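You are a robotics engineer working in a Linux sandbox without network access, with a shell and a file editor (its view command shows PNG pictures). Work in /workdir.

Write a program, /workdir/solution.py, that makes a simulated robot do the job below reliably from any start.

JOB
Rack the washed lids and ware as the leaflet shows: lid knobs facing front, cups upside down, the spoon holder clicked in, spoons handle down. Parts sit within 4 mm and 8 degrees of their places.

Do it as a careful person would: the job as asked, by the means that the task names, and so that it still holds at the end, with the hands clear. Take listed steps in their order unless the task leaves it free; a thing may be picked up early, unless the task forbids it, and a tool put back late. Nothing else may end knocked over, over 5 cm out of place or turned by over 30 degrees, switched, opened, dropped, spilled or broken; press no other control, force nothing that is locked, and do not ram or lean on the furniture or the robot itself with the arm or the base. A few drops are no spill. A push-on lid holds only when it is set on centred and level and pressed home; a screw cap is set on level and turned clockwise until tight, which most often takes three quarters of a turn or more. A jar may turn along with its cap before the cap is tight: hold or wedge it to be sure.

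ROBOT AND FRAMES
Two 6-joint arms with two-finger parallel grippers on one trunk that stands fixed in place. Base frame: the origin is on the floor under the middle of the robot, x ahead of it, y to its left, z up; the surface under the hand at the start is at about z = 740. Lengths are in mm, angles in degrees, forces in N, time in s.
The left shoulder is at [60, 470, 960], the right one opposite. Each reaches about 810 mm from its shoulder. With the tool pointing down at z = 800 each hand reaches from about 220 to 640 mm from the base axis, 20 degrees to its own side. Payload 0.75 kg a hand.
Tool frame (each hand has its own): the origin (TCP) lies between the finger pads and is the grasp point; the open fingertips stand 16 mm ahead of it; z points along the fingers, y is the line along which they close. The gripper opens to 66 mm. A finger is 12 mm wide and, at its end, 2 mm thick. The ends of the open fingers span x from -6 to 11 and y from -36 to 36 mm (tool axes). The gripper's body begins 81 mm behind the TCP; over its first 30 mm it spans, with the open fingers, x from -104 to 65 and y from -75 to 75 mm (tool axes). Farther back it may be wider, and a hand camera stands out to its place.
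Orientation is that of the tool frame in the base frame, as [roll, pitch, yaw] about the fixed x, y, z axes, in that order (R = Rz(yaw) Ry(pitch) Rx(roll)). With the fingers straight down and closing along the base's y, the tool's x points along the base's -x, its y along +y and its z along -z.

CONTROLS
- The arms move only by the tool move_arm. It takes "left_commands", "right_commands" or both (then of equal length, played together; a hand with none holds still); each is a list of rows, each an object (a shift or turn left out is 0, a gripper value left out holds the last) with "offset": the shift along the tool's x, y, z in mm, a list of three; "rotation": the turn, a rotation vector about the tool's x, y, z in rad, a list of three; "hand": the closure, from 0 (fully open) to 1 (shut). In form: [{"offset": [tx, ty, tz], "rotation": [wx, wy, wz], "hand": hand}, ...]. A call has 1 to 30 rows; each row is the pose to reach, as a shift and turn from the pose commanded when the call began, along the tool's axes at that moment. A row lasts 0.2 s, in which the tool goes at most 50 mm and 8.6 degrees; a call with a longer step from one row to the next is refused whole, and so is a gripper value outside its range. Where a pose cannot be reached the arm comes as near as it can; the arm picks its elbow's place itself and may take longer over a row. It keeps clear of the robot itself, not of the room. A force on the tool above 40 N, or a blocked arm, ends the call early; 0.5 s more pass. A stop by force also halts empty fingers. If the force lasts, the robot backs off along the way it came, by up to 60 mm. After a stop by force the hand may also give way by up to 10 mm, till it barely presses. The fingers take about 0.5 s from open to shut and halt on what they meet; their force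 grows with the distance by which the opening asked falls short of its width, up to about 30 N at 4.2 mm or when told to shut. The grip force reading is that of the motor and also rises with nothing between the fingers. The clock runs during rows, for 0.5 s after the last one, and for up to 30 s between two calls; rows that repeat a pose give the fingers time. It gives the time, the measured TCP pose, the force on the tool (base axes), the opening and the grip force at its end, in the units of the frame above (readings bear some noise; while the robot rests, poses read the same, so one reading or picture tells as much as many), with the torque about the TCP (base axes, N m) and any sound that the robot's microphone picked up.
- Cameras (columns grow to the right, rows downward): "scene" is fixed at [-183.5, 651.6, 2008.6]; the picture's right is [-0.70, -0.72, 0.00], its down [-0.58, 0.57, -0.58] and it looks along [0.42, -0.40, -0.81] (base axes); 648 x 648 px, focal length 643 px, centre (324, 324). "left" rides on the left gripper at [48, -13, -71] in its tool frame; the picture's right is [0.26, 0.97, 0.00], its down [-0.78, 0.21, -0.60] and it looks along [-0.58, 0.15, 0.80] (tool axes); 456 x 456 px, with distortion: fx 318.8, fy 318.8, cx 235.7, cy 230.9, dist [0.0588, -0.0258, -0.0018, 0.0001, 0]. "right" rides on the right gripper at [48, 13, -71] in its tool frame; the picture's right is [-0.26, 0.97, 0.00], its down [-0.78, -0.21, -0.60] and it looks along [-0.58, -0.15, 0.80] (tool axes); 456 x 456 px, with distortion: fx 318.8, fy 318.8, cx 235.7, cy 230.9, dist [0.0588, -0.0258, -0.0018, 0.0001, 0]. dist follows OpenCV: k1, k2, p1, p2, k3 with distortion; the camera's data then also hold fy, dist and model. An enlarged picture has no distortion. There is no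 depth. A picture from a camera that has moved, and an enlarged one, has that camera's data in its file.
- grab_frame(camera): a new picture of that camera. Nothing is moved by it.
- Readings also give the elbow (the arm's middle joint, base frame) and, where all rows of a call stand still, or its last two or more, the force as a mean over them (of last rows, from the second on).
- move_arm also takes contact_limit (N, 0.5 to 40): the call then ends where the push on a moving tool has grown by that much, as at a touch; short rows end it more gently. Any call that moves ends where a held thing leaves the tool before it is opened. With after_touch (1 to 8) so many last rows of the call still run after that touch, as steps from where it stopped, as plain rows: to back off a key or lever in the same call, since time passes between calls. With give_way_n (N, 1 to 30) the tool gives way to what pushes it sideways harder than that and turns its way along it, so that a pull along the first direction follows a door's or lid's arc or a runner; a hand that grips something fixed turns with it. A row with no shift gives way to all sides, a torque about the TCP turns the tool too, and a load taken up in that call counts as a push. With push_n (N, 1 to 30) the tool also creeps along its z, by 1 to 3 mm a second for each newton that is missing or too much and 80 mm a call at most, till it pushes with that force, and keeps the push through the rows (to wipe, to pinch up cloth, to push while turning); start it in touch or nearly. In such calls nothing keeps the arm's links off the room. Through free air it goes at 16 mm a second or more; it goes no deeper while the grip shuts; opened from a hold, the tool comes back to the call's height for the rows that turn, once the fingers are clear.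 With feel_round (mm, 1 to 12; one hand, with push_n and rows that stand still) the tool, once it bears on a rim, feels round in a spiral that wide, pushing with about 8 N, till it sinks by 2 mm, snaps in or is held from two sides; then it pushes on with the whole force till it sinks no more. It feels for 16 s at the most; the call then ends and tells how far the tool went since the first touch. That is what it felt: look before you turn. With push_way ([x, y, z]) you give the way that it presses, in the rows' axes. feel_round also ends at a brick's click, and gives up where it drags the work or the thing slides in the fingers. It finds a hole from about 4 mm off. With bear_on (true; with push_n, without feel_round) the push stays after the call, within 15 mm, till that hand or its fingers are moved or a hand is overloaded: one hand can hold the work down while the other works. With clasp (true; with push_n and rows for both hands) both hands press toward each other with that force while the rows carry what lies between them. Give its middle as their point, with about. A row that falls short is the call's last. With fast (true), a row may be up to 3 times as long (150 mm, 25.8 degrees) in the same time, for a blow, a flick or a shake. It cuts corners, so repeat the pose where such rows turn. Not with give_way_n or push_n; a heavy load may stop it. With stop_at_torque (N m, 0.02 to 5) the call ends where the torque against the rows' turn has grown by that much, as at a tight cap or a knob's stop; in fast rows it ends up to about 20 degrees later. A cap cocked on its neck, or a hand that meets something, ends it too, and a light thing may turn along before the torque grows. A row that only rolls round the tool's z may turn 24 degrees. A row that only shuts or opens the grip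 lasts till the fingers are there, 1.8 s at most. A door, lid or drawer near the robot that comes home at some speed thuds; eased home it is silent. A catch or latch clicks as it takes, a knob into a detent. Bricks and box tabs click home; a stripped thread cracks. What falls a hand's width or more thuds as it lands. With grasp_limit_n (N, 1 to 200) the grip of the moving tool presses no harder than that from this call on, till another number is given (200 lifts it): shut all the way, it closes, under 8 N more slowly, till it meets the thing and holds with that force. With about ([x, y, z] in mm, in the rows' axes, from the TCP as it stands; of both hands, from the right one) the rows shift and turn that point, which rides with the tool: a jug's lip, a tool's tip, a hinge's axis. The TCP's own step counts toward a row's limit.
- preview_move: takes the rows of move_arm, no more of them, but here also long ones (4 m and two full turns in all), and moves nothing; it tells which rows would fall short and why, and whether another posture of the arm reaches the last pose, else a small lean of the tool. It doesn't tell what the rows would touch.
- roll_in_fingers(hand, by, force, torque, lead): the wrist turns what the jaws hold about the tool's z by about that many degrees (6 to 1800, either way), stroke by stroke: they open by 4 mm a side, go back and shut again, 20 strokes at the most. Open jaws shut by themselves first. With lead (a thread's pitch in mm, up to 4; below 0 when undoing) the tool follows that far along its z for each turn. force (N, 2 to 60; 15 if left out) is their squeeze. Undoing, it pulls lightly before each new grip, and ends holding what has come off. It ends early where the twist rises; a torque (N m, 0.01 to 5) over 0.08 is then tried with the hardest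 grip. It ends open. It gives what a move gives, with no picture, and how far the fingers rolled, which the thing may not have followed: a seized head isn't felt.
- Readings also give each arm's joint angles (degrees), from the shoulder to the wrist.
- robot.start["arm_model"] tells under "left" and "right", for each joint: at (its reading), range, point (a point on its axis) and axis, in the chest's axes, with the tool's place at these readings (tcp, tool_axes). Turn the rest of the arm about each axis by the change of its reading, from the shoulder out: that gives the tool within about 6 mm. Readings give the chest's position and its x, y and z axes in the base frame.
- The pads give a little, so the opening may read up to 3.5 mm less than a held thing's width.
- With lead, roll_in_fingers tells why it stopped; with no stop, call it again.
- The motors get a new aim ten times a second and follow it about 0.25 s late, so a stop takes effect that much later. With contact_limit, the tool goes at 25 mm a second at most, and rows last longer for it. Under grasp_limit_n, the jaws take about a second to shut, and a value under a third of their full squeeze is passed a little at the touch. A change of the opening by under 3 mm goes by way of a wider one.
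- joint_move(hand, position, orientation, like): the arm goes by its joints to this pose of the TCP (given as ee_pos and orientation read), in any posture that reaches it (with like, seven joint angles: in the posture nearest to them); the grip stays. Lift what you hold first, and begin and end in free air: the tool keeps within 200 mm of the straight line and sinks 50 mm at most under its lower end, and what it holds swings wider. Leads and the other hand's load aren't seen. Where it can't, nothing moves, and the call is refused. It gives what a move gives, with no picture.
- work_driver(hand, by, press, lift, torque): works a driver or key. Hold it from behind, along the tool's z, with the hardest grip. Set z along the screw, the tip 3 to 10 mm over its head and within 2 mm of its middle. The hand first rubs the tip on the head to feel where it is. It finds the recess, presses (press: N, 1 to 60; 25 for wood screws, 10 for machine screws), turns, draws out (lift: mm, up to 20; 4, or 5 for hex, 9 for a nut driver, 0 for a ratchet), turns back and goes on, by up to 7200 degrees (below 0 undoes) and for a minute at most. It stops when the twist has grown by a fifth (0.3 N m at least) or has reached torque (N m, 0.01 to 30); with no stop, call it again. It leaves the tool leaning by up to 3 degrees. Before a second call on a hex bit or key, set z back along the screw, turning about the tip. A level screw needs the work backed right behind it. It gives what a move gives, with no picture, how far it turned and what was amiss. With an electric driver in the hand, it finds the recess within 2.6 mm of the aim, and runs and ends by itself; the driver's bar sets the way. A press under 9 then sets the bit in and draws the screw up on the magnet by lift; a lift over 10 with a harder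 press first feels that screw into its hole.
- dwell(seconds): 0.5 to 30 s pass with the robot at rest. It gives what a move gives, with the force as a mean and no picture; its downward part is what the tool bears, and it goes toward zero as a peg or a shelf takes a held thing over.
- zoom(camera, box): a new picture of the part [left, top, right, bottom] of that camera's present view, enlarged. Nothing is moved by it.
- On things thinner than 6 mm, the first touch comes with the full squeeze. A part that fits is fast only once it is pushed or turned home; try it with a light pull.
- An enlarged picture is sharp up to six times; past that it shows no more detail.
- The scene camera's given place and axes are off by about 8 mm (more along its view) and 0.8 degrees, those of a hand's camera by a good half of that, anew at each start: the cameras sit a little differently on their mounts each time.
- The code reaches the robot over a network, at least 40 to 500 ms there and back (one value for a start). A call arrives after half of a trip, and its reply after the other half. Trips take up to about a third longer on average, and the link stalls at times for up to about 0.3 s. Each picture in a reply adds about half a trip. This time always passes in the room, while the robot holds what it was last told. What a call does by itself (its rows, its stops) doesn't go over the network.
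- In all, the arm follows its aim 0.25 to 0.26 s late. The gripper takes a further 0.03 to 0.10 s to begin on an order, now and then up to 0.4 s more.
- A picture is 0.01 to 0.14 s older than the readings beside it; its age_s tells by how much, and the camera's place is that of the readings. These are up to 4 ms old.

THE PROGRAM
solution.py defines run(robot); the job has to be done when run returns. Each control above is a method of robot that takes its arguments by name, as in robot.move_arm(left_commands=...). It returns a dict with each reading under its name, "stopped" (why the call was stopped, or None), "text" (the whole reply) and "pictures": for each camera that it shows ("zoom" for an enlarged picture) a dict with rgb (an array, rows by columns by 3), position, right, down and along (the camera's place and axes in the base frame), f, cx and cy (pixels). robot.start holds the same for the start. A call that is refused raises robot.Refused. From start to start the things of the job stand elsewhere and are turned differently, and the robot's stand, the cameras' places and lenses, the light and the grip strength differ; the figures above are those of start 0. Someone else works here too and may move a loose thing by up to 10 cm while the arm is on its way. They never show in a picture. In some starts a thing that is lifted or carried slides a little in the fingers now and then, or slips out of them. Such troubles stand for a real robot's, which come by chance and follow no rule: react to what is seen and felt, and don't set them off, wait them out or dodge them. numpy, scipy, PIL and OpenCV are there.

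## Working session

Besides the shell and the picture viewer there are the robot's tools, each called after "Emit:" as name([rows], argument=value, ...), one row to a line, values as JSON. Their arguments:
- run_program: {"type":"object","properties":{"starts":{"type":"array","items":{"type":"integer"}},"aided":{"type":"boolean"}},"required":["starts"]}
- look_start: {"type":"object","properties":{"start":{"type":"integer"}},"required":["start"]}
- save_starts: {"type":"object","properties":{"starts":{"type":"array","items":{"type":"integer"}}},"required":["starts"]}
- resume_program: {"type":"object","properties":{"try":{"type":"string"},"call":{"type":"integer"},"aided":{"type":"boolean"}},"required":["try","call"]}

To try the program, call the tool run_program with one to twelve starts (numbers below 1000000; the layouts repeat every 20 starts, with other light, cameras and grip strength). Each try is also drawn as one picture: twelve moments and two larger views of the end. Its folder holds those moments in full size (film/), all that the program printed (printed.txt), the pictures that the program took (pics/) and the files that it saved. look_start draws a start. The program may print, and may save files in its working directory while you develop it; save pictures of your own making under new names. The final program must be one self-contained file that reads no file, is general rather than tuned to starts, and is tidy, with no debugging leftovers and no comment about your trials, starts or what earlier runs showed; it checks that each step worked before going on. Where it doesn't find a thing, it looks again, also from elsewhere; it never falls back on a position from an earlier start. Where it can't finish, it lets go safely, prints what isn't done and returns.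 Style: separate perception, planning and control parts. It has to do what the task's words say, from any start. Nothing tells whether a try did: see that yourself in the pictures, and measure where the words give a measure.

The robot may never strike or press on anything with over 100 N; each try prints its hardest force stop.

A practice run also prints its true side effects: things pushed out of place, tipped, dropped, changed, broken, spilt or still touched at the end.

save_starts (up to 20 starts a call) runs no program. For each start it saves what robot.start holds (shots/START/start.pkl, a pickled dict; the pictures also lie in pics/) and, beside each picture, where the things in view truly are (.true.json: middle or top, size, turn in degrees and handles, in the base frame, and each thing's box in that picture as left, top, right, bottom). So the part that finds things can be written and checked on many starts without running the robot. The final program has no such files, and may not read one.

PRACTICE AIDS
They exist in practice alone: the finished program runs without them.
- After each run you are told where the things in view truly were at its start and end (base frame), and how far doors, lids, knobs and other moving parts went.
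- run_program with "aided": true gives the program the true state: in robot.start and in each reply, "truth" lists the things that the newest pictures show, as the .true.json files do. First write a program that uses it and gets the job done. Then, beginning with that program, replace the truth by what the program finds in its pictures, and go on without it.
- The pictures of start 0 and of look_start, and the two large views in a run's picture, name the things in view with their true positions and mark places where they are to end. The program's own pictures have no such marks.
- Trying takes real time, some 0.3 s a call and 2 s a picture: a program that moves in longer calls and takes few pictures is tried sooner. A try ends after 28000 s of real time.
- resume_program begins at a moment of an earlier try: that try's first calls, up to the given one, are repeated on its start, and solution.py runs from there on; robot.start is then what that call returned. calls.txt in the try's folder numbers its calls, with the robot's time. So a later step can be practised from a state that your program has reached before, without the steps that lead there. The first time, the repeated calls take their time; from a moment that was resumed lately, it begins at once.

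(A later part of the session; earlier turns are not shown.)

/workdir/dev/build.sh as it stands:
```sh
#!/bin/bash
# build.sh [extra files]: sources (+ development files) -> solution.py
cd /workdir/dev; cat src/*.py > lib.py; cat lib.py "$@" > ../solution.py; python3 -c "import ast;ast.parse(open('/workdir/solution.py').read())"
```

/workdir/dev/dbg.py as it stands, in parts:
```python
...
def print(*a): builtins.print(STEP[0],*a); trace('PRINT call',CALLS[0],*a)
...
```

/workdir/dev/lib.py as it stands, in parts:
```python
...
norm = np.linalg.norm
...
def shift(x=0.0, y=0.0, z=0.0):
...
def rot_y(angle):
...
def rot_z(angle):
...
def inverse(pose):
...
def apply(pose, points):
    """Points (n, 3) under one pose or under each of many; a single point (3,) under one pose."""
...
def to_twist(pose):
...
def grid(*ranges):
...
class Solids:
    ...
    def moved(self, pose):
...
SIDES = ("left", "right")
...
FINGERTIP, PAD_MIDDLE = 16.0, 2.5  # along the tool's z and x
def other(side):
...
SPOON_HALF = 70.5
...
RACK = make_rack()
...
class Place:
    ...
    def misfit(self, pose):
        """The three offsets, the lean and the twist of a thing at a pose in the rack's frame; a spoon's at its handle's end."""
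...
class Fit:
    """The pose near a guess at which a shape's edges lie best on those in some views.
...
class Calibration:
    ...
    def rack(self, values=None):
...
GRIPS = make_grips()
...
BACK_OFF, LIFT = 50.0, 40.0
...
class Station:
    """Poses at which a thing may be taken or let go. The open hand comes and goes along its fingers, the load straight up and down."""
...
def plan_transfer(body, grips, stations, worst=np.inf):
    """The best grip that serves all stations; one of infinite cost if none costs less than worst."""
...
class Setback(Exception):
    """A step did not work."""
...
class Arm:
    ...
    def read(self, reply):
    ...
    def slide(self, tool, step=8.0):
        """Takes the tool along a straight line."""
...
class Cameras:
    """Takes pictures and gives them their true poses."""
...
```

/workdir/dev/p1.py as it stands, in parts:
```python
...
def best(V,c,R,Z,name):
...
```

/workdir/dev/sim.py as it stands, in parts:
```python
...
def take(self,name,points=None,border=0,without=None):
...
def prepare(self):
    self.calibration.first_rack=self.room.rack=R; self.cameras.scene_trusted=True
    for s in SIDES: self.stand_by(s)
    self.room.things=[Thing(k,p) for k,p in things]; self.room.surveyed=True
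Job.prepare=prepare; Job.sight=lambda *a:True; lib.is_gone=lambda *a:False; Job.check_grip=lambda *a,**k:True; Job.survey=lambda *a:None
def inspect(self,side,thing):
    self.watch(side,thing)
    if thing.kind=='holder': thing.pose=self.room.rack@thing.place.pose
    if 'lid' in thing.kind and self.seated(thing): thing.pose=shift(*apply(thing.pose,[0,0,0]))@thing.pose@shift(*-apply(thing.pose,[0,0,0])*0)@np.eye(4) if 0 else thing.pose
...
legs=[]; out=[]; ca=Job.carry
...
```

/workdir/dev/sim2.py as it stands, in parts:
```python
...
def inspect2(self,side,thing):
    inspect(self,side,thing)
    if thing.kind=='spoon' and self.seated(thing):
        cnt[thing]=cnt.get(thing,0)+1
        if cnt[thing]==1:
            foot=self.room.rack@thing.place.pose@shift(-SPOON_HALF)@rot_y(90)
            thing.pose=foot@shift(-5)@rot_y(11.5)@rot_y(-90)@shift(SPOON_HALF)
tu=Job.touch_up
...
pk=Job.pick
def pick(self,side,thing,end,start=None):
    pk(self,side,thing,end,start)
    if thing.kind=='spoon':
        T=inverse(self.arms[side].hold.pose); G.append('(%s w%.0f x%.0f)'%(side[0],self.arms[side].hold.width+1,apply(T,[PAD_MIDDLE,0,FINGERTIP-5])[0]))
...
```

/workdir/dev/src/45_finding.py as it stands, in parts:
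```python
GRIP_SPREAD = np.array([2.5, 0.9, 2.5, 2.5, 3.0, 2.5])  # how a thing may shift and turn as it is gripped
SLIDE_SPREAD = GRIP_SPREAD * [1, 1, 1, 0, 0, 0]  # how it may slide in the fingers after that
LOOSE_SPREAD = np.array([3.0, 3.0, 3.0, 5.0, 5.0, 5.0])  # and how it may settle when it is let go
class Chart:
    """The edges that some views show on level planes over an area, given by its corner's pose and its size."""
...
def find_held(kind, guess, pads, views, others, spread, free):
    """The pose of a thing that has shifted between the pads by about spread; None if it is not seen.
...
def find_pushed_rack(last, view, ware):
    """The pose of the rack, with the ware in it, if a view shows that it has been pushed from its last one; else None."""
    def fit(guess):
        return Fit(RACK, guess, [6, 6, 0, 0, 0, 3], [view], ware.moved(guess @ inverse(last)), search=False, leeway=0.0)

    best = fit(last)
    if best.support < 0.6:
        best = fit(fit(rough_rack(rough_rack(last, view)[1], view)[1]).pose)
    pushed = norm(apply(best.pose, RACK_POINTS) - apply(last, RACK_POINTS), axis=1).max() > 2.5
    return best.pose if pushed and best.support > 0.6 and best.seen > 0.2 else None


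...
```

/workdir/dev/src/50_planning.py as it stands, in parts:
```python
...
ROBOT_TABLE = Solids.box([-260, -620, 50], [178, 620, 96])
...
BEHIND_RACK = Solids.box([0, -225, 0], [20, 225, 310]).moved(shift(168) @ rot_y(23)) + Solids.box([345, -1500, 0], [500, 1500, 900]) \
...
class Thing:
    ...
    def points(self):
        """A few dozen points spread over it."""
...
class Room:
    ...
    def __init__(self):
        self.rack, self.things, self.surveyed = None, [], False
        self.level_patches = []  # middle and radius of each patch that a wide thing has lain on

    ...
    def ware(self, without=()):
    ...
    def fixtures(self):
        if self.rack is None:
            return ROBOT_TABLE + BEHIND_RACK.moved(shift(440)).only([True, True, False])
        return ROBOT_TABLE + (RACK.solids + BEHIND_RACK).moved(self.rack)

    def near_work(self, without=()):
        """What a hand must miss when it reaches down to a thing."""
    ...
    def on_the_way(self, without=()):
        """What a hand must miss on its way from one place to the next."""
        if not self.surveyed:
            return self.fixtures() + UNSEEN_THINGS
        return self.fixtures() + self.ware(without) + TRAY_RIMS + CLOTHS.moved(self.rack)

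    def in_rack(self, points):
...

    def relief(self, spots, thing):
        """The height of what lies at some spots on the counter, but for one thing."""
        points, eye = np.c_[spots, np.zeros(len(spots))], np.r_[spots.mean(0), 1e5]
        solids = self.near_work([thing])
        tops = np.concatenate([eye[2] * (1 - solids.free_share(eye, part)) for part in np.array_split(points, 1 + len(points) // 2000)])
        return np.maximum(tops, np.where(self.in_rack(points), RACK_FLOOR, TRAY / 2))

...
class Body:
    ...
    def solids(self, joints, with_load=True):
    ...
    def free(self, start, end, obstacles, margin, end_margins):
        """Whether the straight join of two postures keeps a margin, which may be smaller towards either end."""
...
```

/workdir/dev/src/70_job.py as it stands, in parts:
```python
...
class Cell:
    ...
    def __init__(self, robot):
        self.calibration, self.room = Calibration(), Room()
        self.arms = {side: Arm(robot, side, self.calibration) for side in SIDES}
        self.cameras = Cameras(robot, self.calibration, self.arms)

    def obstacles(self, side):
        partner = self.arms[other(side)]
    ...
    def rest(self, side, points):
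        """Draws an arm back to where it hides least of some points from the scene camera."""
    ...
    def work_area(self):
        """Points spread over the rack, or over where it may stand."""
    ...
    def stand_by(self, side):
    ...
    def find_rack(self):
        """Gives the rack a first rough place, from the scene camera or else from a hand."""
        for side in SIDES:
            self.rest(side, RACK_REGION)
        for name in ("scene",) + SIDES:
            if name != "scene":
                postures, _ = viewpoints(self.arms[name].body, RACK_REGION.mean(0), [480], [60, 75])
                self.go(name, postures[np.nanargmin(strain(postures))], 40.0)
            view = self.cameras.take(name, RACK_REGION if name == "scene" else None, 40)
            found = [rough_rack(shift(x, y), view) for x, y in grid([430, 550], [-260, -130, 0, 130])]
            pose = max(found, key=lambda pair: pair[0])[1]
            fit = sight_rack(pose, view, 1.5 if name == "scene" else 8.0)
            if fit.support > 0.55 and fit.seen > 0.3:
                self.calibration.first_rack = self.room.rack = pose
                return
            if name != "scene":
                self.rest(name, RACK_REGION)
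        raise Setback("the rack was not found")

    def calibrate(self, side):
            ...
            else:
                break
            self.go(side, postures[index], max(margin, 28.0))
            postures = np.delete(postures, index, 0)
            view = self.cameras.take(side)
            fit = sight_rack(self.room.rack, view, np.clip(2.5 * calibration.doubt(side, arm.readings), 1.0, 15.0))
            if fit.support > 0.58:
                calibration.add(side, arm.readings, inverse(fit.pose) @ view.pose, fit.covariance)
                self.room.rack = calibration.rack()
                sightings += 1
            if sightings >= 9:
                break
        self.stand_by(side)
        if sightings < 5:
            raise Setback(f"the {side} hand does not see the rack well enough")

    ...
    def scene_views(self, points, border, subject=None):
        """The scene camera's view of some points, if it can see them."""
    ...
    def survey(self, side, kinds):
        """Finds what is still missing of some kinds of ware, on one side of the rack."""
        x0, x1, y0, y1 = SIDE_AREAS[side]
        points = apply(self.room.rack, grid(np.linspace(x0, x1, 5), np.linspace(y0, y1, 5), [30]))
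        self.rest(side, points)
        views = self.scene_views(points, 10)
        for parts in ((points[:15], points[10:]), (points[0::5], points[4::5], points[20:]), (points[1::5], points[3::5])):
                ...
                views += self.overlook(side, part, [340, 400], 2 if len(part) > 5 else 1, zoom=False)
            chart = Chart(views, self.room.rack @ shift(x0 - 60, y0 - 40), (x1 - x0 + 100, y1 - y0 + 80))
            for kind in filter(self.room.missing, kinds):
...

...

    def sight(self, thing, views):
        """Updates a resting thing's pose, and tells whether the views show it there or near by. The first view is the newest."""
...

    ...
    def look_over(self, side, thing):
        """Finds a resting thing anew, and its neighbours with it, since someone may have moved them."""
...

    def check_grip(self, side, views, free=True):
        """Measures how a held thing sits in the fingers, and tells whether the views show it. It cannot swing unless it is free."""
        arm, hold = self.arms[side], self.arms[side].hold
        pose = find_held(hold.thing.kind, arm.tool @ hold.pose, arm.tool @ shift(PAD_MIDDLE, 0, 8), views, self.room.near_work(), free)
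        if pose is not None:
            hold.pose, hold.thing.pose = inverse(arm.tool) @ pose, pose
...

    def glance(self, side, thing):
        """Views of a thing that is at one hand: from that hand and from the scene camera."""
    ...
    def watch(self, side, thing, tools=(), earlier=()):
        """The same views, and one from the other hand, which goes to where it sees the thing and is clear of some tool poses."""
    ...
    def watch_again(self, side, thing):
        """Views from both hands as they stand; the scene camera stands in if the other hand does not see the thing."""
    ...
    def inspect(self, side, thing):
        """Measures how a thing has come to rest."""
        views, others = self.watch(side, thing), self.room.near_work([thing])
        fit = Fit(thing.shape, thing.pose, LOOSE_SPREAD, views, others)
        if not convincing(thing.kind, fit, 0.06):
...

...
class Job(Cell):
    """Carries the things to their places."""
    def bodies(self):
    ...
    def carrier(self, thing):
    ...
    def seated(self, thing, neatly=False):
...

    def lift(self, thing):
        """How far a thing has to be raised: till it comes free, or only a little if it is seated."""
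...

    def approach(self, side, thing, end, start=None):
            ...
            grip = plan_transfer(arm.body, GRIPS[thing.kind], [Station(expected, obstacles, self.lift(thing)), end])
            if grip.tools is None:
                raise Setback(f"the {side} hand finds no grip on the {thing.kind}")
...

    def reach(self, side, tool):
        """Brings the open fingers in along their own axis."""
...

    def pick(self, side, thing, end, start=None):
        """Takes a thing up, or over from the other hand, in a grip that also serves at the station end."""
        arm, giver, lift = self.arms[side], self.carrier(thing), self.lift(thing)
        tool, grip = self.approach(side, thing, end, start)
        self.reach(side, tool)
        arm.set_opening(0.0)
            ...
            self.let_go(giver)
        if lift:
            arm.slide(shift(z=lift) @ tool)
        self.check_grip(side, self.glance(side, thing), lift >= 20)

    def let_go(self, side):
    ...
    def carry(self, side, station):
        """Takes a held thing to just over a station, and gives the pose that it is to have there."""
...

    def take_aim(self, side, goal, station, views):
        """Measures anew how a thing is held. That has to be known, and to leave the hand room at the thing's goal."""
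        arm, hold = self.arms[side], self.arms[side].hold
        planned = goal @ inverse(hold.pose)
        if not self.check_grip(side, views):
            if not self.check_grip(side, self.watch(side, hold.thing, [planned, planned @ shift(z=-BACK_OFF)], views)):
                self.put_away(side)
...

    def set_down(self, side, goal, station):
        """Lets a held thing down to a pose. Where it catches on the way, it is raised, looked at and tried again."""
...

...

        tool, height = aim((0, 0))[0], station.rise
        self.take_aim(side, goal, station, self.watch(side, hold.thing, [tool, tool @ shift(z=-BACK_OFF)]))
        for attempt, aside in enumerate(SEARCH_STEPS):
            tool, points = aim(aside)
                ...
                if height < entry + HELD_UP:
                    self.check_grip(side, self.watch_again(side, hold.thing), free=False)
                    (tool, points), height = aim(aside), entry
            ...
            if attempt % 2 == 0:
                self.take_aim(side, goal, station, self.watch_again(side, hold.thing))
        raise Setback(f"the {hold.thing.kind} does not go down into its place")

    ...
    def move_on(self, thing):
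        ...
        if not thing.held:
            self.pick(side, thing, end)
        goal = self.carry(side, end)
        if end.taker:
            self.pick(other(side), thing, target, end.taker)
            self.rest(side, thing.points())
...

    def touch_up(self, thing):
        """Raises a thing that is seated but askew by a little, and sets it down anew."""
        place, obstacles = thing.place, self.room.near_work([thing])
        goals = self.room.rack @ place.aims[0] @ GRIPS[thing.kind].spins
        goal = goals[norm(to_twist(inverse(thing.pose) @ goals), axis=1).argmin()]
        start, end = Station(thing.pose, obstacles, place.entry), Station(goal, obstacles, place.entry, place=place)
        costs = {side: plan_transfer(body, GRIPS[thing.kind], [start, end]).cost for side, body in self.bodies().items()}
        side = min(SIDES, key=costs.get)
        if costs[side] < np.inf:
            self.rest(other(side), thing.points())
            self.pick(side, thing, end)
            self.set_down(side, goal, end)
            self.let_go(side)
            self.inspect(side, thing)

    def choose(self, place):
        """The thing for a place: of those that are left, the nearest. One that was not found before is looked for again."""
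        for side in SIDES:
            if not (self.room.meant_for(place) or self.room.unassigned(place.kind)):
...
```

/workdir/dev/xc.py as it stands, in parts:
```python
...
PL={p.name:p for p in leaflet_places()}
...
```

```bash
cd /workdir/runs; grep -c "> seek" 030_start*/trace.txt | tr '\n' ' '; echo; grep -c "not where it was" 030_start*/trace.txt | tr '\n' ' '; echo; for r in 124 126 128 131 132 133 134 136 138; do grep -B7 -m1 "> seek" 030_start$r/trace.txt | cut -c1-170 | sed "s/^/$r /"; done
```

```text
030_start123/trace.txt:8 030_start124/trace.txt:2 030_start126/trace.txt:1 030_start128/trace.txt:0 030_start131/trace.txt:0 030_start132/trace.txt:0 030_start133/trace.txt:0 030_start134/trace.txt:2 030_start135/trace.txt:9 030_start136/trace.txt:0 030_start138/trace.txt:2 030_start139/trace.txt:0 
030_start123/trace.txt:2 030_start124/trace.txt:0 030_start126/trace.txt:2 030_start128/trace.txt:0 030_start131/trace.txt:0 030_start132/trace.txt:0 030_start133/trace.txt:0 030_start134/trace.txt:1 030_start135/trace.txt:4 030_start136/trace.txt:0 030_start138/trace.txt:1 030_start139/trace.txt:0 
124   down c891 62:(1.3 0.2 2.4|5) 54:(0.2 -0.6 -0.1|5) 46:(1.4 -1.3 -0.1|5) 39:(-0.2 -0.3 -0.3|4) 31:(0.2 0.2 -0.1|4) 23:(1.4 0.1 -1.2|3) 15:(-0.3 -0.5 -0.7|4) 7:(-1.5 0.0 -
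124   fit#127 c893 find_held spoon [260, 261] sup 0.84 {0: 80, 1: 87} seen 0.8 tw [ 4.7  0.3  3.7 -5.6 15.9 -3.7]
124   settle [37.9 -9.9  0.6] -> [ 3.5 -3.4  0.9] 12 calls
124   down c907 4:(2.8 -3.2 1.0|4) 0:(3.2 -3.0 1.7|7)
124   fit#128 c926 _ spoon [264, 265, 266] sup 0.73 {0: 72, 1: 43, 2: 96} seen 1.8 tw [-1.6  4.5 -3.1 -0.3 -8.4  4.9]
124   fit#129 c926 _ spoon [264, 265, 266] sup 0.69 {0: 96, 1: 2, 2: 87} seen 2.0 tw [ -0.9  -5.  -16.5  -3.3 -12.7   8.7]
124   EXP {'d': 1, 'f': 0.5, 'g': 1, 'press': 5, 'relax': 1, 'w': 26.5, 'width': 24.8} [ 2.6 -1.6 -0.4  4.9  5.6] [88, 90, 90]
124  > seek c927
126   fit#64 c262 sight spoon [77] sup 0.33 {0: 33} seen 0.5 tw [ 5.2  4.4  0.4  0.1 -1.5  5.8]
126   fit#65 c266 sight spoon [79, 78] sup 0.43 {0: 42, 1: 43} seen 1.0 tw [  3.1   1.   -3.   -1.2 -14.2  10.7]
126   fit#66 c270 sight spoon [80, 81] sup 0.54 {0: 48, 1: 60} seen 1.2 tw [-0.   1.8 -4.1 -0.2  6.2  3.1]
126   in _run touch_up pick approach look_over
126 PRINT call 270 Trouble: the spoon is not where it was.
126  > withdraw left c272
126  > withdraw right c272
126  > seek c273
134   fit#136 c625 find_held spoon [199, 200, 201] sup 0.52 {0: 79, 1: 21, 2: 42} seen 1.1 tw [ 4.5 -0.2 16.3  2.  70.3 -4.4]
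134   fit#137 c629 find_held spoon [202, 203, 204] sup 0.85 {0: 98, 2: 57} seen 1.4 tw [-0.5  0.3 -0.4 -0.  -0.5 -0.1]
134   settle [ 70.2 -18.2  13.8] -> [ 0.3 -0.7  0.2] 6 calls
134   down c637 4:(-1.1 -0.8 -0.6|3) 0:(-1.1 -0.6 -1.0|4)
134   fit#138 c655 _ spoon [207, 208, 209] sup 0.58 {0: 41, 1: 67, 2: 64} seen 1.8 tw [ -1.8  -0.9   9.9  -2.7 -16.    0.1]
134   fit#139 c655 _ spoon [207, 208, 209] sup 0.50 {0: 54, 1: 26, 2: 55} seen 1.1 tw [  0.2  20.7 -14.8   9.2  -7.3  12.6]
134   EXP {'d': 1, 'f': 3.5, 'g': -1.5, 'press': 2.5, 'relax': 0, 'w': 26.5, 'width': 24.8} [ 1.8  1.2 -3.1  3.8  0.1] [97, 101, 101]
134  > seek c656
138   fit#137 c783 find_held spoon [251, 252] sup 0.71 {0: 86, 1: 31} seen 1.2 tw [ 4.9 -0.3  2.9  3.2 16.4  9. ]
138   fit#138 c783 find_held spoon [251, 252] sup 1.00 {0: 100} seen 1.0 tw [15.  -0.3  5.8  4.4 24.   2.6]
138   settle [61.8 15.6 10.9] -> [0.5 0.8 0.2] 8 calls
138   down c793 4:(0.9 0.8 0.8|4) 0:(0.4 0.8 2.8|5)
138   fit#139 c802 _ spoon [255, 256, 257] sup 0.47 {0: 94, 1: 11, 2: 18} seen 1.9 tw [-0.7  2.3 -4.1  0.1 -6.   7.8]
138   fit#140 c802 _ spoon [255, 256, 257] sup 0.54 {0: 100, 1: 27, 2: 14} seen 2.1 tw [  0.3   0.8 -15.3   0.2  -9.6   3.2]
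138   EXP {'d': 1, 'f': 2, 'g': -1.5, 'press': 5, 'relax': 0, 'w': 26.5, 'width': 24.8} [ 2.1  0.6 -0.1  5.9 -0.1] [92, 92, 94]
138  > seek c803
```

```bash
cd /workdir/runs; grep -B16 -A3 "fit#64 c262" 030_start126/trace.txt | cut -c1-190; cd ../dev; cat x3.py | head -60
```

```text
  fit#59 c204 sight spoon [64, 63, 62] sup 0.78 {0: 52, 1: 83, 2: 94} seen 1.6 tw [-1.8  0.7 -0.9  3.8  2.1  0.8]
  settle [ 0.4 -3.4  2.9] -> [ 0.  -0.4 -0.8] 2 calls
  shut c209 right: width 5.0 force 33.2 az 92 el 29 [28. 63. 39. 64. 62. 97.]
  fit#60 c212 find_held spoon [65, 66] sup 0.85 {0: 69, 1: 90} seen 0.6 tw [ 1.9 -0.8  0.1 -0.6  2.4 -2.6]
  fit#61 c216 find_held spoon [67, 68, 69] sup 0.85 {1: 75, 2: 92} seen 1.0 tw [-1.4  0.2 -2.4 -1.7 -2.7 -1.8]
  settle [ 9.5 -1.8  1.8] -> [ 0.9 -0.  -1. ] 8 calls
  down c226 4:(0.9 0.4 1.8|3) 0:(0.7 0.1 -0.2|4)
  fit#62 c241 _ spoon [72, 73, 74] sup 0.90 {0: 81, 1: 88, 2: 94} seen 1.4 tw [ 1.3 -2.   1.2  3.5  5.9 -2.9]
  EXP {'d': 1, 'f': 3.5, 'g': -1.5, 'press': 5, 'relax': 1, 'w': 6.5, 'width': 5.0} [-5.1  1.8  1.8  9.5  3.7] [83, 80, 79]
  fit#63 c247 sight spoon [76] sup 0.96 {0: 95} seen 0.5 tw [-1.1 -0.4 -0.8  1.1  2.6  0.3]
  settle [-5.9  1.2  2.8] -> [-0.  -0.5  0.2] 2 calls
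  shut c252 right: width 5.0 force 32.9 az 6 el 32 [ 53.  52.  58. -65.  43.  90.]
  in _run touch_up pick
PRINT call 253 Trouble: the fingers closed to 5 mm, which is not the spoon.
 > withdraw left c255
 > withdraw right c255
  fit#64 c262 sight spoon [77] sup 0.33 {0: 33} seen 0.5 tw [ 5.2  4.4  0.4  0.1 -1.5  5.8]
  fit#65 c266 sight spoon [79, 78] sup 0.43 {0: 42, 1: 43} seen 1.0 tw [  3.1   1.   -3.   -1.2 -14.2  10.7]
  fit#66 c270 sight spoon [80, 81] sup 0.54 {0: 48, 1: 60} seen 1.2 tw [-0.   1.8 -4.1 -0.2  6.2  3.1]
  in _run touch_up pick approach look_over

import random
EXP=[]; CUR={}; ALL=GRIPS['spoon']
def subset(w):
    ok=np.isin(ALL.widths,w); return Grips(list(zip(ALL.tools[ok],ALL.costs[ok],ALL.widths[ok],ALL.openings[ok])),ALL.spins)
def true_spoon(job,side,thing):
    for name in (side,other(side),'scene'):
        job.cameras.take(name)
        ts=[t for t in TRUTH[-1][1] if 'dessert' in t['name']]
        ts=[t for t in ts if norm(np.array(t['centre'])[:2]-apply(TR[0],thing.place.pose[:3,3])[:2])<19]
        if ts: return ts[0]
TR=[None]
@wrap(Job,'let_go')
def _(old,self,side):
    arm=self.arms[side]; thing=arm.thing
    if thing.kind!='spoon' or not thing.place or not CUR: return old(self,side)
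    r=[t for c,tr in TRUTH for t in tr if t['name']=='draining rack'][-1]; TR[0]=shift(r['centre'][0],r['centre'][1],0)@rot_z(heading(self.room.rack))
    T=inverse(arm.hold.pose)
    e=dict(CUR,place=thing.place.name,call=CALLS[0],side=side,width=arm.hold.width,held=inverse(self.room.rack)@thing.pose,grip=T,before=true_spoon(self,side,thing),R=TR[0],force=arm.reply[side+'_ft_force'])
    hold=arm.hold; tool=arm.tool
    if CUR['relax']:
        order(arm.robot,'move_arm',grasp_limit_n=1,**{side+'_commands':[{'hand':1.0},{'hand':1.0},{'hand':1.0}]})
        arm.read(order(arm.robot,'move_arm',grasp_limit_n=200,**{side+'_commands':[{'hand':1-hold.opening/FULL_OPENING}]}))
    arm.hold=None; thing.held=False; arm.set_opening(hold.opening)
    e['opened']=true_spoon(self,side,thing)
    arm.slide(tool@shift(z=-BACK_OFF))
    EXP.append(e)
@wrap(Job,'inspect')
def _(old,self,side,thing):
    old(self,side,thing)
    if thing.kind=='spoon' and EXP and 'seen' not in EXP[-1]:
        e=EXP[-1]; e['seen']=inverse(self.room.rack)@thing.pose; e['lost']=thing.lost; e['after']=true_spoon(self,side,thing); e['misfit']=thing.place.misfit(e['seen'])
        trace('  EXP',{k:e[k] for k in('d','f','g','press','relax','w','width')},e['misfit'],[e[k] and e[k]['tilt'] for k in('before','opened','after')])
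        pickle.dump(EXP,open('exp.pkl','wb'))
def draw(place,first):
    d=random.choice([1,1,-1]); f=random.choice([0.5,2,3.5]); g=random.choice([1,0,-1.5]); w=random.choice([8,26.5] if first else [8,26.5,26.5,6.5])
    CUR.update(d=d,f=f,g=g,press=random.choice([0,2.5,5]),relax=random.choice([0,1]),w=w,first=first)
    upright=rot_y(-90)@shift(SPOON_HALF); foot=place.pose@inverse(upright); lean=math.degrees(math.atan((5.45-g-f)/55.6))
    aside,turned=grid([0,3],[0,-6,6,-20,20,-40,40,-65,65,90]).T
    place.aims=foot@rot_z(turned)@shift(d*f)@rot_y(d*lean)@rot_x(aside)@upright; place.press=CUR['press']; GRIPS['spoon']=subset([w])
def _run(robot):
    random.seed(repr(robot.start['left_ee_pos'])+repr(float(robot.start['pictures']['scene']['rgb'].mean())))
    job=Job(robot); job.prepare(); job.fill(PLACES[4])
    for place in PLACES[5:9]:
        i=[p.name for p in PLACES].index(place.name); STEP[0]='[%d]'%i; trace('STEP',i,'call',CALLS[0],'t %.0f cpu %.0f'%(NOW[0],time.process_time()))
        thing=job.choose(place)
        for k in range(5):
            try:
                if thing.lost and not job.seek(thing): break
                draw(place,not job.seated(thing)); n=len(EXP)
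                if job.seated(thing):
                    job.touch_up(thing)
                    if len(EXP)==n: GRIPS['spoon']=ALL; CUR['w']=0; job.touch_up(thing)
                else:
                    if plan_leg(job.bodies(),{s:a.hold for s,a in job.arms.items()},job.room,thing,job.station(thing,place))[1] is None: GRIPS['spoon']=ALL; CUR['w']=0
                    job.move_on(thing)
            except TROUBLES as trouble: job.recover(trouble)
        GRIPS['spoon']=ALL; CUR.clear(); job.free_hands(); dump()
    for p in PLACES[12:]: job.fill(p)
    job.finish()
```

```bash
cd /workdir/dev; python3 - <<'E'
def sub(path,old,new,count=1):
    s=open(path).read(); assert old in s,(path,old[:60]); open(path,'w').write(s.replace(old,new,count))
J='src/70_job.py'; P='src/50_planning.py'
sub('src/45_finding.py','if best.support < 0.6:','if best.support < 0.55:')
sub('src/45_finding.py','best.support > 0.6 and best.seen > 0.2','best.support > 0.55 and best.seen > 0.2')
# room: site and rack
sub(P,'''        self.rack, self.things, self.surveyed = None, [], False
''','''        self.rack = self.site = None  # where the rack stands, and where it stood at first
        self.things, self.surveyed = [], False
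''')
sub(P,'''        return ROBOT_TABLE + (RACK.solids + BEHIND_RACK).moved(self.rack)''','''        return ROBOT_TABLE + RACK.solids.moved(self.rack) + BEHIND_RACK.moved(self.site)''')
sub(P,'CLOTHS.moved(self.rack)','CLOTHS.moved(self.site)')
sub(P,'''    def relief(self''','''    def move_rack(self, pose):
        """Takes note that the rack has been pushed, and with it all that stands in it."""
        for thing in self.things:
            if not thing.held and self.in_rack(thing.pose[:3, 3]):
                thing.pose = pose @ inverse(self.rack) @ thing.pose
        self.rack = pose

    def relief(self''')
sub(J,'self.calibration.first_rack = self.room.rack = pose','self.calibration.first_rack = self.room.rack = self.room.site = pose')
sub(J,'self.room.rack = calibration.rack()','self.room.rack = self.room.site = calibration.rack()')
sub(J,'points = apply(self.room.rack, grid(np.linspace(x0','points = apply(self.room.site, grid(np.linspace(x0')
sub(J,'Chart(views, self.room.rack @ shift(x0','Chart(views, self.room.site @ shift(x0')
sub(J,'''        self.cameras = Cameras(robot, self.calibration, self.arms)
''','''        self.cameras = Cameras(robot, self.calibration, self.arms)
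        self.inspection = []  # the views of what was let go last
''')
sub(J,'''    def sight(self, thing, views):''','''    def check_rack(self):
        """Makes sure that the rack has not been pushed. If it has, the step has to be planned anew."""
        for view in self.scene_views(self.work_area(), 110):
            pose = find_pushed_rack(self.room.rack, view, self.room.ware())
            if pose is not None:
                self.room.move_rack(pose)
                raise Setback("the rack has been pushed")

    def sight(self, thing, views):''')
sub(J,'''    def check_grip(self, side, views, free=True):
        """Measures how a held thing sits in the fingers, and tells whether the views show it. It cannot swing unless it is free."""
        arm, hold = self.arms[side], self.arms[side].hold
        pose = find_held(hold.thing.kind, arm.tool @ hold.pose, arm.tool @ shift(PAD_MIDDLE, 0, 8), views, self.room.near_work(), free)
''','''    def check_grip(self, side, views, free=True, spread=GRIP_SPREAD):
        """Measures how a held thing sits in the fingers, and tells whether the views show it. It cannot swing unless it is free."""
        arm, hold = self.arms[side], self.arms[side].hold
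        pads = arm.tool @ shift(PAD_MIDDLE, 0, 8)
        pose = find_held(hold.thing.kind, arm.tool @ hold.pose, pads, views, self.room.near_work(), spread, free)
''')
sub(J,'''        views, others = self.watch(side, thing), self.room.near_work([thing])
        fit = Fit(thing.shape, thing.pose, LOOSE_SPREAD, views, others)''','''        views = self.inspection = self.watch(side, thing)
        others = self.room.near_work([thing])
        fit = Fit(thing.shape, thing.pose, LOOSE_SPREAD, views, others)''')
sub(J,'''            self.stand_by(side)
        views = self.scene_views(self.work_area(), 90)''','''            self.stand_by(side)
        self.check_rack()
        views = self.scene_views(self.work_area(), 90)''')
s=open(J).read()
a=s.index('    def lift(self, thing):'); b=s.index('    def reach(self')
s=s[:a]+'''    def berth(self, thing):
        """The station at which a thing rests. One that is in or at its place has to be raised till it comes free."""
        near = norm(apply(inverse(self.room.rack), thing.pose[:3, 3]) - thing.place.pose[:3, 3]) < 30
        return Station(thing.pose, self.room.near_work([thing]), thing.place.rise if near else LIFT)

    def approach(self, side, thing, start, end):
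        """Brings an open hand in front of a thing, looks once more, and gives the grip to take."""
        arm, giver = self.arms[side], self.carrier(thing)
        views, doubted = self.inspection if giver or self.seated(thing) else self.look_over(side, thing), None
        for _ in range(5):
            expected = thing.pose
            obstacles = start.obstacles if giver else self.room.near_work([thing])
            grip = plan_transfer(arm.body, GRIPS[thing.kind], [Station(expected, obstacles, start.rise), end])
'''+s[s.index('            if grip.tools is None:',a):]
open(J,'w').write(s)
sub(J,'''    def pick(self, side, thing, end, start=None):
        """Takes a thing up, or over from the other hand, in a grip that also serves at the station end."""
        arm, giver, lift = self.arms[side], self.carrier(thing), self.lift(thing)
        tool, grip = self.approach(side, thing, end, start)
''','''    def pick(self, side, thing, start, end):
        """Takes a thing up, or over from the other hand, in a grip that serves at two stations."""
        arm, giver = self.arms[side], self.carrier(thing)
        tool, grip = self.approach(side, thing, start, end)
''')
sub(J,'''        if lift:
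            arm.slide(shift(z=lift) @ tool)
        self.check_grip(side, self.glance(side, thing), lift >= 20)
''','''        else:
            arm.slide(shift(z=start.rise) @ tool)
        if start.rise > 20:
            self.check_grip(side, self.glance(side, thing))
''')
sub(J,'''    def take_aim(self, side, goal, station, views):
        """Measures anew how a thing is held. That has to be known, and to leave the hand room at the thing's goal."""
        arm, hold = self.arms[side], self.arms[side].hold
        planned = goal @ inverse(hold.pose)
        if not self.check_grip(side, views):
''','''    def take_aim(self, side, goal, station, views, free):
        """Measures anew how a thing is held. That has to be known before it goes in, and to leave the hand room at its goal."""
        arm, hold = self.arms[side], self.arms[side].hold
        planned = goal @ inverse(hold.pose)
        if not self.check_grip(side, views, free) and free:
''')
sub(J,'''[tool, tool @ shift(z=-BACK_OFF)]))
        for attempt''','''[tool, tool @ shift(z=-BACK_OFF)]), height > entry)
        for attempt''')
sub(J,'self.watch_again(side, hold.thing), free=False)','self.watch_again(side, hold.thing), False, SLIDE_SPREAD)')
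sub(J,'self.take_aim(side, goal, station, self.watch_again(side, hold.thing))','self.take_aim(side, goal, station, self.watch_again(side, hold.thing), height > entry)')
sub(J,'''            self.pick(side, thing, end)
        goal = self.carry(side, end)
        if end.taker:
            self.pick(other(side), thing, target, end.taker)''','''            self.pick(side, thing, self.berth(thing), end)
        self.check_rack()
        goal = self.carry(side, end)
        if end.taker:
            self.pick(other(side), thing, end.taker, target)''')
s=open(J).read()
a=s.index('    def touch_up(self'); b=s.index('    def choose(self')
s=s[:a]+'''    def touch_up(self, thing):
        """Sets a thing down anew that is seated but askew. Unless it has to be turned far, it is raised only a little."""
        place, obstacles = thing.place, self.room.near_work([thing])
        goals = self.room.rack @ place.aims[0] @ GRIPS[thing.kind].spins
        changes = norm(to_twist(inverse(thing.pose) @ goals), axis=1)
        goal, rise = goals[changes.argmin()], place.entry if changes.min() < 25 else place.rise
        start, end = Station(thing.pose, obstacles, rise), Station(goal, obstacles, rise, place=place)
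        costs = {side: plan_transfer(body, GRIPS[thing.kind], [start, end]).cost for side, body in self.bodies().items()}
        side = min(SIDES, key=costs.get)
        if costs[side] < np.inf:
            self.rest(other(side), thing.points())
            self.check_rack()
            self.pick(side, thing, start, end)
            self.set_down(side, self.carry(side, end) if rise > place.entry else goal, end)
            self.let_go(side)
            self.inspect(side, thing)

'''+s[b:]
open(J,'w').write(s)
sub('sim.py','self.calibration.first_rack=self.room.rack=R','self.calibration.first_rack=self.room.rack=self.room.site=R')
sub('sim.py','Job.survey=lambda *a:None','Job.survey=lambda *a:None; Job.check_rack=lambda s:None')
sub('sim2.py','def pick(self,side,thing,end,start=None):\n    pk(self,side,thing,end,start)','def pick(self,side,thing,start,end):\n    pk(self,side,thing,start,end)')
sub('sim2.py',"thing.pose=foot@shift(-5)@rot_y(11.5)@rot_y(-90)@shift(SPOON_HALF)","tw=thing.place.misfit(inverse(self.room.rack)@thing.pose)[4]; legs.append('%+.0f'%tw); thing.pose=foot@rot_z(tw)@shift(-5)@rot_y(11.5)@rot_y(-90)@shift(SPOON_HALF)")
E
./build.sh; (for n in 0 2 4 6 8 10 12 14 16 18; do python3 sim2.py $n | tail -1; done > /tmp/s0.txt & for n in 1 3 5 7 9 11 13 15 17 19; do python3 sim2.py $n | tail -1; done > /tmp/s1.txt; wait); sort -n /tmp/s0.txt /tmp/s1.txt | cut -c1-250
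```

```text
Still running in the background as job /tmp/bash_jobs.1000/d8a108395b62 (pid 9259).
```

```bash
sleep 30; sort -n /tmp/s0.txt /tmp/s1.txt | cut -c1-260; top -bn1 | head -12
```

```text
0 14 pl:R la:L me:L sm:L ho:R sp:RRRRRRRRRRRRRR sp:RRRRRRRRRRRRRR sp:RRRRRRRRRRRRRR sp:RRRRRRRRRRRRRR tu:L tu:L tu:L bo:R bo:R sp: sp:RRRRRRRRRR-1X(r w8 x9)RRR sp:RRRRRRRRRRRRRR sp:RRRRRRRRRR+1X(r w26 x51)RRR | rows 19538 pics 1347 cpu 170
1 14 pl:R la:L me:L sm:L 28(2s) ho:R sp:RRRRRRRRRRRRRR sp:RRRRRRRRRRRRRR sp:RRRRRRRRRRRRRR sp:RRRRRRRRRRRRRR tu:L.R tu:L.R tu:L bo:R bo:R sp: sp:RRRRRRRRRRR sp:RRRRRRRRRRR sp:RRRRRRRRRR+1X(r w26 x51)RRR | rows 19196 pics 1345 cpu 171
2 14 pl:R^L la:L me:L sm:L ho:R sp:RRRRRRRRRRRRRR sp:RRRRRRRRRRRRRR sp:RRRRRRRRRRRRRR sp:RRRRRRRRRRRRRR tu:L.R tu:L.R tu:L bo:R bo:R sp: sp:RRRRRRRRRRR+9XXX sp:RRRRRRRRRR sp:RRRRRRRRRRRRRR | rows 20064 pics 1311 cpu 143
3 14 pl:R la:L me:L sm:L ho:R sp:RRRRRRRRRRRRRR sp:RRRRRRRRRRRRRR sp:RRRRRRRRRRRRRR sp:RRRRRRRRRRRRRR tu:L.R tu:L.R tu:L.R bo:R bo:R sp: sp:RRRRRRRRRR+2X(r w8 x9)RRR sp:RRRRRRRRRRR sp:RRRRRRRRRRR | rows 20491 pics 1353 cpu 185
4 14 pl:R la:L me:L sm:L 28(3s) ho:R sp:RRRRRRRRRRRRRR sp:RRRRRRRRRRRRRR sp:RRRRRRRRRRRRRR sp:RRRRRRRRRRRRRR tu:L.R tu:L.R tu:L bo:R bo:R sp: sp:RRRRRRRRRRRRRRR. sp:RRRRRRRRRRR-5X(r w8 x10)RR sp:RRRRRRRRRRRRRR | rows 23296 pics 1396 cpu 188
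5 14 pl:R la:L me:L sm:L ho:R sp:RRRRRRRRRRRRRR sp:RRRRRRRRRRRRRR sp:RRRRRRRRRRRRRR sp:RRRRRRRRRRRRRR tu:L.R tu:L.R tu:L bo:R bo:R sp: sp:RRRRRRRRRRRR.RR. sp:RRRRRRRRRRR sp:RRRRRRRRRRRRRRR. | rows 21511 pics 1349 cpu 157
top - 17:36:04 up 12:58,  0 users,  load average: 2.01, 1.84, 1.13
Tasks: 87 total, 3 running, 84 sleep, 0 d-sleep, 0 stopped, 0 zombie
%Cpu(s): 97.7 us,  2.3 sy,  0.0 ni,  0.0 id,  0.0 wa,  0.0 hi,  0.0 si,  0.0 st 
MiB Mem :   3984.7 total,   3314.2 free,    449.6 used,    470.2 buff/cache     
MiB Swap:      0.0 total,      0.0 free,      0.0 used.   3535.1 avail Mem 

  PID USER      PR  NI    VIRT    RES    SHR S  %CPU  %MEM     TIME+ COMMAND
 9297 agent     20   0  496416  97588  51192 R  99.3   2.4   1:42.39 python3.13
 9293 agent     20   0  495664  96664  51072 R  94.3   2.4   1:53.36 python3.13
  438 root      20   0   37156  21300   5556 S   5.0   0.5   2:54.42 python3.13
    1 root      10 -10   67496  14384   9916 S   0.0   0.4   2:46.12 process_a+
    2 root      20   0       0      0      0 S   0.0   0.0   0:00.01 kthreadd
```

```bash
kill -- -$(cat /tmp/bash_jobs.1000/d8a108395b62/pid); cd /workdir/dev; python3 - <<'E'
s=open('sim.py').read()
s=s.replace("    if thing.kind=='holder': thing.pose","    if thing.kind=='spoon' and self.room.in_rack(thing.pose[:3,3]): thing.pose=shift(z=5)@thing.pose\n    if thing.kind=='holder': thing.pose")
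open('sim.py','w').write(s)
E
(for n in 0 2 4 6 8 10 12 14 16 18; do timeout 100 python3 sim2.py $n | tail -1; done > /tmp/s0.txt & for n in 1 3 5 7 9 11 13 15 17 19; do timeout 100 python3 sim2.py $n | tail -1; done > /tmp/s1.txt; wait); sort -n /tmp/s0.txt /tmp/s1.txt | cut -c1-250
```

```text
0 14 pl:R la:L me:L sm:L ho:R sp:R+6XXXX sp:R-0t(r w8 x16) sp:R-0t(r w8 x10) sp:R-0t(r w8 x10) tu:L tu:L tu:L bo:R bo:R | rows 3828 pics 197 cpu 25
1 14 pl:R la:L me:L sm:L 28(2s) ho:R sp:R+6XXXX sp:R-0t(r w8 x16) sp:R+0t(r w8 x10) sp:R+0t(r w8 x10) tu:L.R tu:L.R tu:L bo:R bo:R | rows 4333 pics 227 cpu 29
2 14 pl:R^L la:L me:L sm:L ho:R sp:R+6XXXX sp:R+6t(r w8 x16) sp:R-0t(r w8 x10) sp:R-0t(r w8 x10) tu:L.R tu:L.R tu:L bo:R bo:R | rows 4373 pics 221 cpu 29
3 14 pl:R la:L me:L sm:L ho:R sp:R+6t(r w26 x51) sp:R-0t(r w8 x16) sp:R+0t(r w8 x10) sp:R-0t(r w8 x10) tu:L.R tu:L.R tu:L.R bo:R bo:R | rows 4775 pics 233 cpu 26
4 14 pl:R la:L me:L sm:L 28(2s) ho:R sp:R+6XXXX sp:R-0t(r w8 x16) sp:R-0t(r w8 x10) sp:R-0t(r w8 x10) tu:L.R tu:L.R tu:L bo:R bo:R | rows 4288 pics 221 cpu 33
5 14 pl:R la:L me:L sm:L ho:R sp:R+6XXXX sp:R-0t(r w8 x15) sp:R-0t(r w8 x10) sp:R-0t(r w8 x10) tu:L.R tu:L.R tu:L bo:R bo:R | rows 4299 pics 216 cpu 28
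6 14 pl:R la:L me:L sm:L ho:R sp:R+6t(r w26 x51) sp:R-0t(r w8 x16) sp:R+0t(r w8 x10) sp:R-0t(r w8 x10) tu:L tu:L tu:L bo:R bo:R | rows 3944 pics 202 cpu 25
7 14 pl:R la:L me:L sm:L ho:R sp:R+6XXXX sp:R+6t(r w8 x16) sp:R-0t(r w8 x10) sp:R-0t(r w8 x10) tu:L.R tu:L.R tu:L bo:R bo:R | rows 4343 pics 218 cpu 30
8 14 pl:R la:L me:L sm:L 28(2s) ho:R sp:R+6XXXX sp:R-0t(r w8 x15) sp:R-0t(r w8 x10) sp:R-0t(r w8 x10) tu:L.R tu:L.R tu:L bo:R bo:R | rows 4462 pics 221 cpu 26
9 14 pl:R^L la:L me:L sm:L 28(3s) ho:R sp:R+20XXXX sp:R+6t(r w26 x51) sp:R-0t(r w8 x10) sp:R-0t(r w8 x10) tu:L tu:L.R tu:L bo:R bo:R | rows 4324 pics 213 cpu 25
10 14 pl:R la:L me:L sm:L ho:R sp:R+6XXXX sp:R-0t(r w8 x15) sp:R-0t(r w8 x10) sp:R-0t(r w8 x10) tu:L tu:L.R tu:L bo:R bo:R | rows 4239 pics 209 cpu 26
11 14 pl:R la:L me:L sm:L ho:R sp:R+6t(r w26 x51) sp:R-0t(r w8 x16) sp:R-0t(r w8 x10) sp:R-0t(r w8 x10) tu:L.R tu:L.R tu:L.R bo:R bo:R | rows 5048 pics 231 cpu 29
12 14 pl:R la:L me:L sm:L ho:R sp:R+6XXXX sp:R-0t(r w8 x15) sp:R-0t(r w8 x10) sp:R-0t(r w8 x10) tu:L tu:L.R tu:L bo:R bo:R | rows 4177 pics 208 cpu 25
13 14 pl:R la:L me:L sm:L ho:R sp:R+6t(r w26 x51) sp:R-0t(r w8 x16) sp:R-0t(r w8 x10) sp:R+0t(r w8 x10) tu:L.R tu:L.R tu:L.R bo:R bo:R | rows 4453 pics 227 cpu 24
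14 14 pl:R la:L me:L sm:L ho:R sp:R+6t(r w26 x51) sp:R-0t(r w8 x16) sp:R-0t(r w8 x10) sp:R-0t(r w8 x10) tu:L.R tu:L.R tu:L bo:R bo:R | rows 4319 pics 225 cpu 36
15 14 pl:R la:L me:R sm:L ho:R sp:R+6t(r w26 x51) sp:R-0t(r w8 x10) sp:R-6t(r w8 x4) sp:R-6t(r w8 x3) tu:L.R tu:L.R tu:L.R bo:R bo:R | rows 4882 pics 245 cpu 26
16 14 pl:R la:L me:L sm:L ho:R sp:R+6t(r w26 x51) sp:R-0t(r w8 x16) sp:R-0t(r w8 x10) sp:R-0t(r w8 x10) tu:L.R tu:L.R tu:L.R bo:R bo:R | rows 4619 pics 238 cpu 28
17 14 pl:R la:L me:L sm:L ho:R sp:R+6XXXX sp:R-0t(r w8 x15) sp:R-0t(r w8 x10) sp:R-0t(r w8 x10) tu:L tu:L tu:L bo:R bo:R | rows 4003 pics 197 cpu 30
18 14 pl:R la:L me:L sm:L 28(2s) ho:R sp:R+6t(r w26 x51) sp:R-0t(r w8 x10) sp:R-0t(r w8 x10) sp:R-6t(r w6 x52) tu:L.R tu:L.R tu:L.R bo:R bo:R | rows 4537 pics 240 cpu 28
19 14 pl:R la:L me:L sm:L ho:R sp:R+6t(r w26 x51) sp:R+0t(r w8 x16) sp:R-0t(r w8 x10) sp:R+0t(r w8 x10) tu:L.R tu:L.R tu:L.R bo:R bo:R | rows 4389 pics 240 cpu 25
```

```bash
cd /workdir/runs; grep -h "RESULT 5" 029_start*/trace.txt | cut -c1-90; cd ../dev; cat > xt.py <<'E'
from xc import *
for W in ('handle','across','flat'):
  for first in (1,0):
    S=[e for e in E if e['W']==W and e['first']==first and not e['lost']]
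    if not S: continue
    tw=np.array([[PL[e['place']].misfit(e['held'])[4],e['misfit'][4]] for e in S]); d=tw[:,1]-tw[:,0]
    T=np.array([math.degrees(math.atan2(e['grip'][2,1],abs(e['grip'][1,1]))) for e in S])
    print(W,first,len(S),'seen-held twist: med %.1f mad %.1f max %.1f'%(np.median(d),1.48*np.median(abs(d-np.median(d))),abs(d).max()),'| in-hand roll mad %.1f max %.1f'%(1.48*np.median(abs(T)),abs(T).max()))
S=[e for e in E if e['place']=='tube 1']
print([(e['start'],e['W'][0],e['press'],int(e['b'][0]),int(e['a'][0]),round(e['misfit'][4])) for e in S if e['first']])
E
python3 xt.py
```

```text
  RESULT 5 tube 1 OK [ 0.9 -1.2  1.1  6.5] yaw 7
  RESULT 5 tube 1 FAIL [ 115.6 -189.6  -13.2   91.7] yaw -178
  RESULT 5 tube 1 FAIL [ 116.6 -198.8  -14.4   91.4] yaw -178
  RESULT 5 tube 1 OK [ 1.9 -2.   1.3  6.7] yaw 13
  RESULT 5 tube 1 FAIL [-17.3  64.   12.4  87.6] yaw -180
  RESULT 5 tube 1 FAIL [-18.5  66.9  15.4  87.8] yaw -180
  RESULT 5 tube 1 OK [ 3.9 -0.4 -0.8  2.5] yaw 6
  RESULT 5 tube 1 OK [ 0.8  1.3 -0.1  5.4] yaw 4
  RESULT 5 tube 1 OK [0.6 0.4 1.8 6.1] yaw 1
  RESULT 5 tube 1 FAIL [  84.8 -353.7  -13.5   93. ] yaw 179
  RESULT 5 tube 1 FAIL [  82.5 -360.1   -9.7   94. ] yaw 179
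  RESULT 5 tube 1 OK [1.8 1.9 1.2 4.4] yaw 5
  RESULT 5 tube 1 FAIL [-294.2  350.7  -21.    89.6] yaw -0
  RESULT 5 tube 1 FAIL [-294.4  340.9  -17.1   91.2] yaw -0
  RESULT 5 tube 1 OK [0.8 1.  0.  5.2] yaw 5
  RESULT 5 tube 1 FAIL [-134.7  271.4  -15.6   90.3] yaw -92
  RESULT 5 tube 1 FAIL [ 91.2 416.6 -15.3  91.2] yaw -2
[]
```

```bash
cd /workdir/dev; python3 xt.py 030; python3 ev.py 029 | cut -c1-200
```

```text
handle 1 20 seen-held twist: med 0.2 mad 2.6 max 8.1 | in-hand roll mad 1.3 max 6.7
handle 0 64 seen-held twist: med -0.1 mad 1.2 max 5.1 | in-hand roll mad 1.5 max 9.6
across 1 25 seen-held twist: med 0.8 mad 4.4 max 26.9 | in-hand roll mad 2.2 max 6.9
across 0 35 seen-held twist: med 0.3 mad 2.0 max 6.4 | in-hand roll mad 1.2 max 9.1
flat 0 30 seen-held twist: med -0.0 mad 2.1 max 7.3 | in-hand roll mad 131.6 max 90.0
[(123, 'a', 0, 10, 11, 2), (124, 'h', 5, 2, 3, 0), (126, 'a', 0, 4, 5, 0), (128, 'h', 5, 7, 11, 4), (131, 'a', 2.5, -4, -11, -5), (132, 'h', 2.5, 3, 13, 8), (133, 'a', 2.5, 6, 6, 1), (134, 'h', 2.5, 6, 12, -3), (134, 'h', 0, 5, 11, 0), (135, 'a', 0, -4, -6, 2), (136, 'a', 2.5, 9, 12, -2), (138, 'h', 2.5, 3, 8, -4), (139, 'a', 5, -1, 11, -1)]
100  -6  10  12  15 |h 48.0 2 |12.3  2.3 0.7 t 79 y 10 |12.4  1.3 -0.3 t 77 y  2 |11.6  0.3 -0.3 t 77 y -3 |11.8  1.3 -0.3 t 77 y -0 |1.3/0 1.1/0 2.9/0 2.0/0 1.4/0
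101  -6  10  12  15 |h 47.0 2 |12.6  0.1 -0.3 t 77 y -0 |11.7  2.1 0.7 t 81 y 16 |10.8  1.0 0.7 t 81 y -0 | 9.9  1.0 0.7 t 84 y  2 |1.0/0 0.9/0 3.4/0 2.1/0 2.6/0
102  -6  10  12  15 |h 48.0 1 |10.3  7.6 0.7 t 83 y 42 |11.3  5.6 1.7 t 83 y 18 |11.2  4.6 1.7 t 85 y 17 |12.0  4.6 2.7 t 83 y 13 |2.8/0 3.2/0 2.2/0 1.9/0 1.5/0
103  -1  10  12  15 |h 48.0 1 |10.8  0.0 0.7 t 79 y -6 |10.5  1.0 0.7 t 78 y  7 |10.1 -1.0 -0.3 t 78 y -6 | 9.8 -1.0 -0.3 t 78 y -5 |0.9/0 2.1/0 2.5/0 2.2/0 2.8/0
104  -6  10  12  15 |h 47.0 0 | 9.4  3.7 0.7 t 86 y  3 |11.5  3.7 -0.3 t 78 y  8 | 9.7  2.7 0.7 t 84 y -8 |10.8  2.7 -0.3 t 79 y -1 |2.1/0 1.7/0 1.2/0 2.4/0 3.0/0
105  -6  10  12  15 |h 47.0 0 | 9.1 -1.9 0.7 t 83 y-34 |10.3  2.0 -0.3 t 79 y -0 |10.3  1.0 -0.3 t 78 y  2 | 9.4  1.0 0.7 t 81 y  1 |1.0/0 1.0/0 2.0/0 3.0/0 2.3/0
106  -6  10  12  15 |h 48.0 2 |12.4 -1.2 1.7 t 78 y-21 |11.6  0.8 1.7 t 83 y-19 |12.8  0.8 0.7 t 77 y -8 |13.0  0.8 -0.3 t 77 y -9 |1.6/0 3.2/0 2.4/0 2.8/0 1.6/0
107  -6  10  12  15 |h 48.0 1 |12.6  3.2 -0.3 t 78 y  2 |10.0  4.2 1.7 t 85 y 35 |10.4  4.2 1.7 t 83 y 29 |11.8  3.2 1.7 t 77 y  7 |2.8/0 1.0/0 2.7/0 1.7/0 1.2/0
108  -2  10  12  15 |h 47.0 0 | 7.9 -2.3 0.7 t 87 y-45 |10.2  1.6 -0.3 t 78 y  5 |10.4  1.5 -0.3 t 78 y  4 | 8.5  0.6 0.7 t 86 y -1 |2.5/0 3.1/0 1.1/0 4.6/0 2.0/0
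109  -6  10  12  15 |h 47.0 0 |11.1 -0.4 -0.3 t 78 y-15 |10.7  2.6 -0.3 t 79 y -5 |10.4  2.6 0.7 t 84 y -6 |10.1  1.6 0.7 t 83 y-15 |3.9/0 1.6/0 2.0/0 1.9/0 4.8/0
110  -4  10  12  15 |h 47.0 0 | 8.1 -1.8 0.7 t 84 y-30 |10.5  1.0 -0.3 t 78 y -1 | 8.8  2.1 0.7 t 85 y  0 | 9.0  1.0 0.7 t 83 y  1 |3.2/0 1.8/0 1.6/0 2.0/0 2.2/0
111  -6  10  12  15 |h 47.0 2 |10.6  3.4 0.7 t 85 y  5 |13.1  1.4 -0.3 t 77 y  1 |11.6  0.4 0.7 t 82 y  3 |13.1  0.4 -0.3 t 77 y  0 |1.6/0 2.9/0 3.6/0 2.3/0 2.4/0
```

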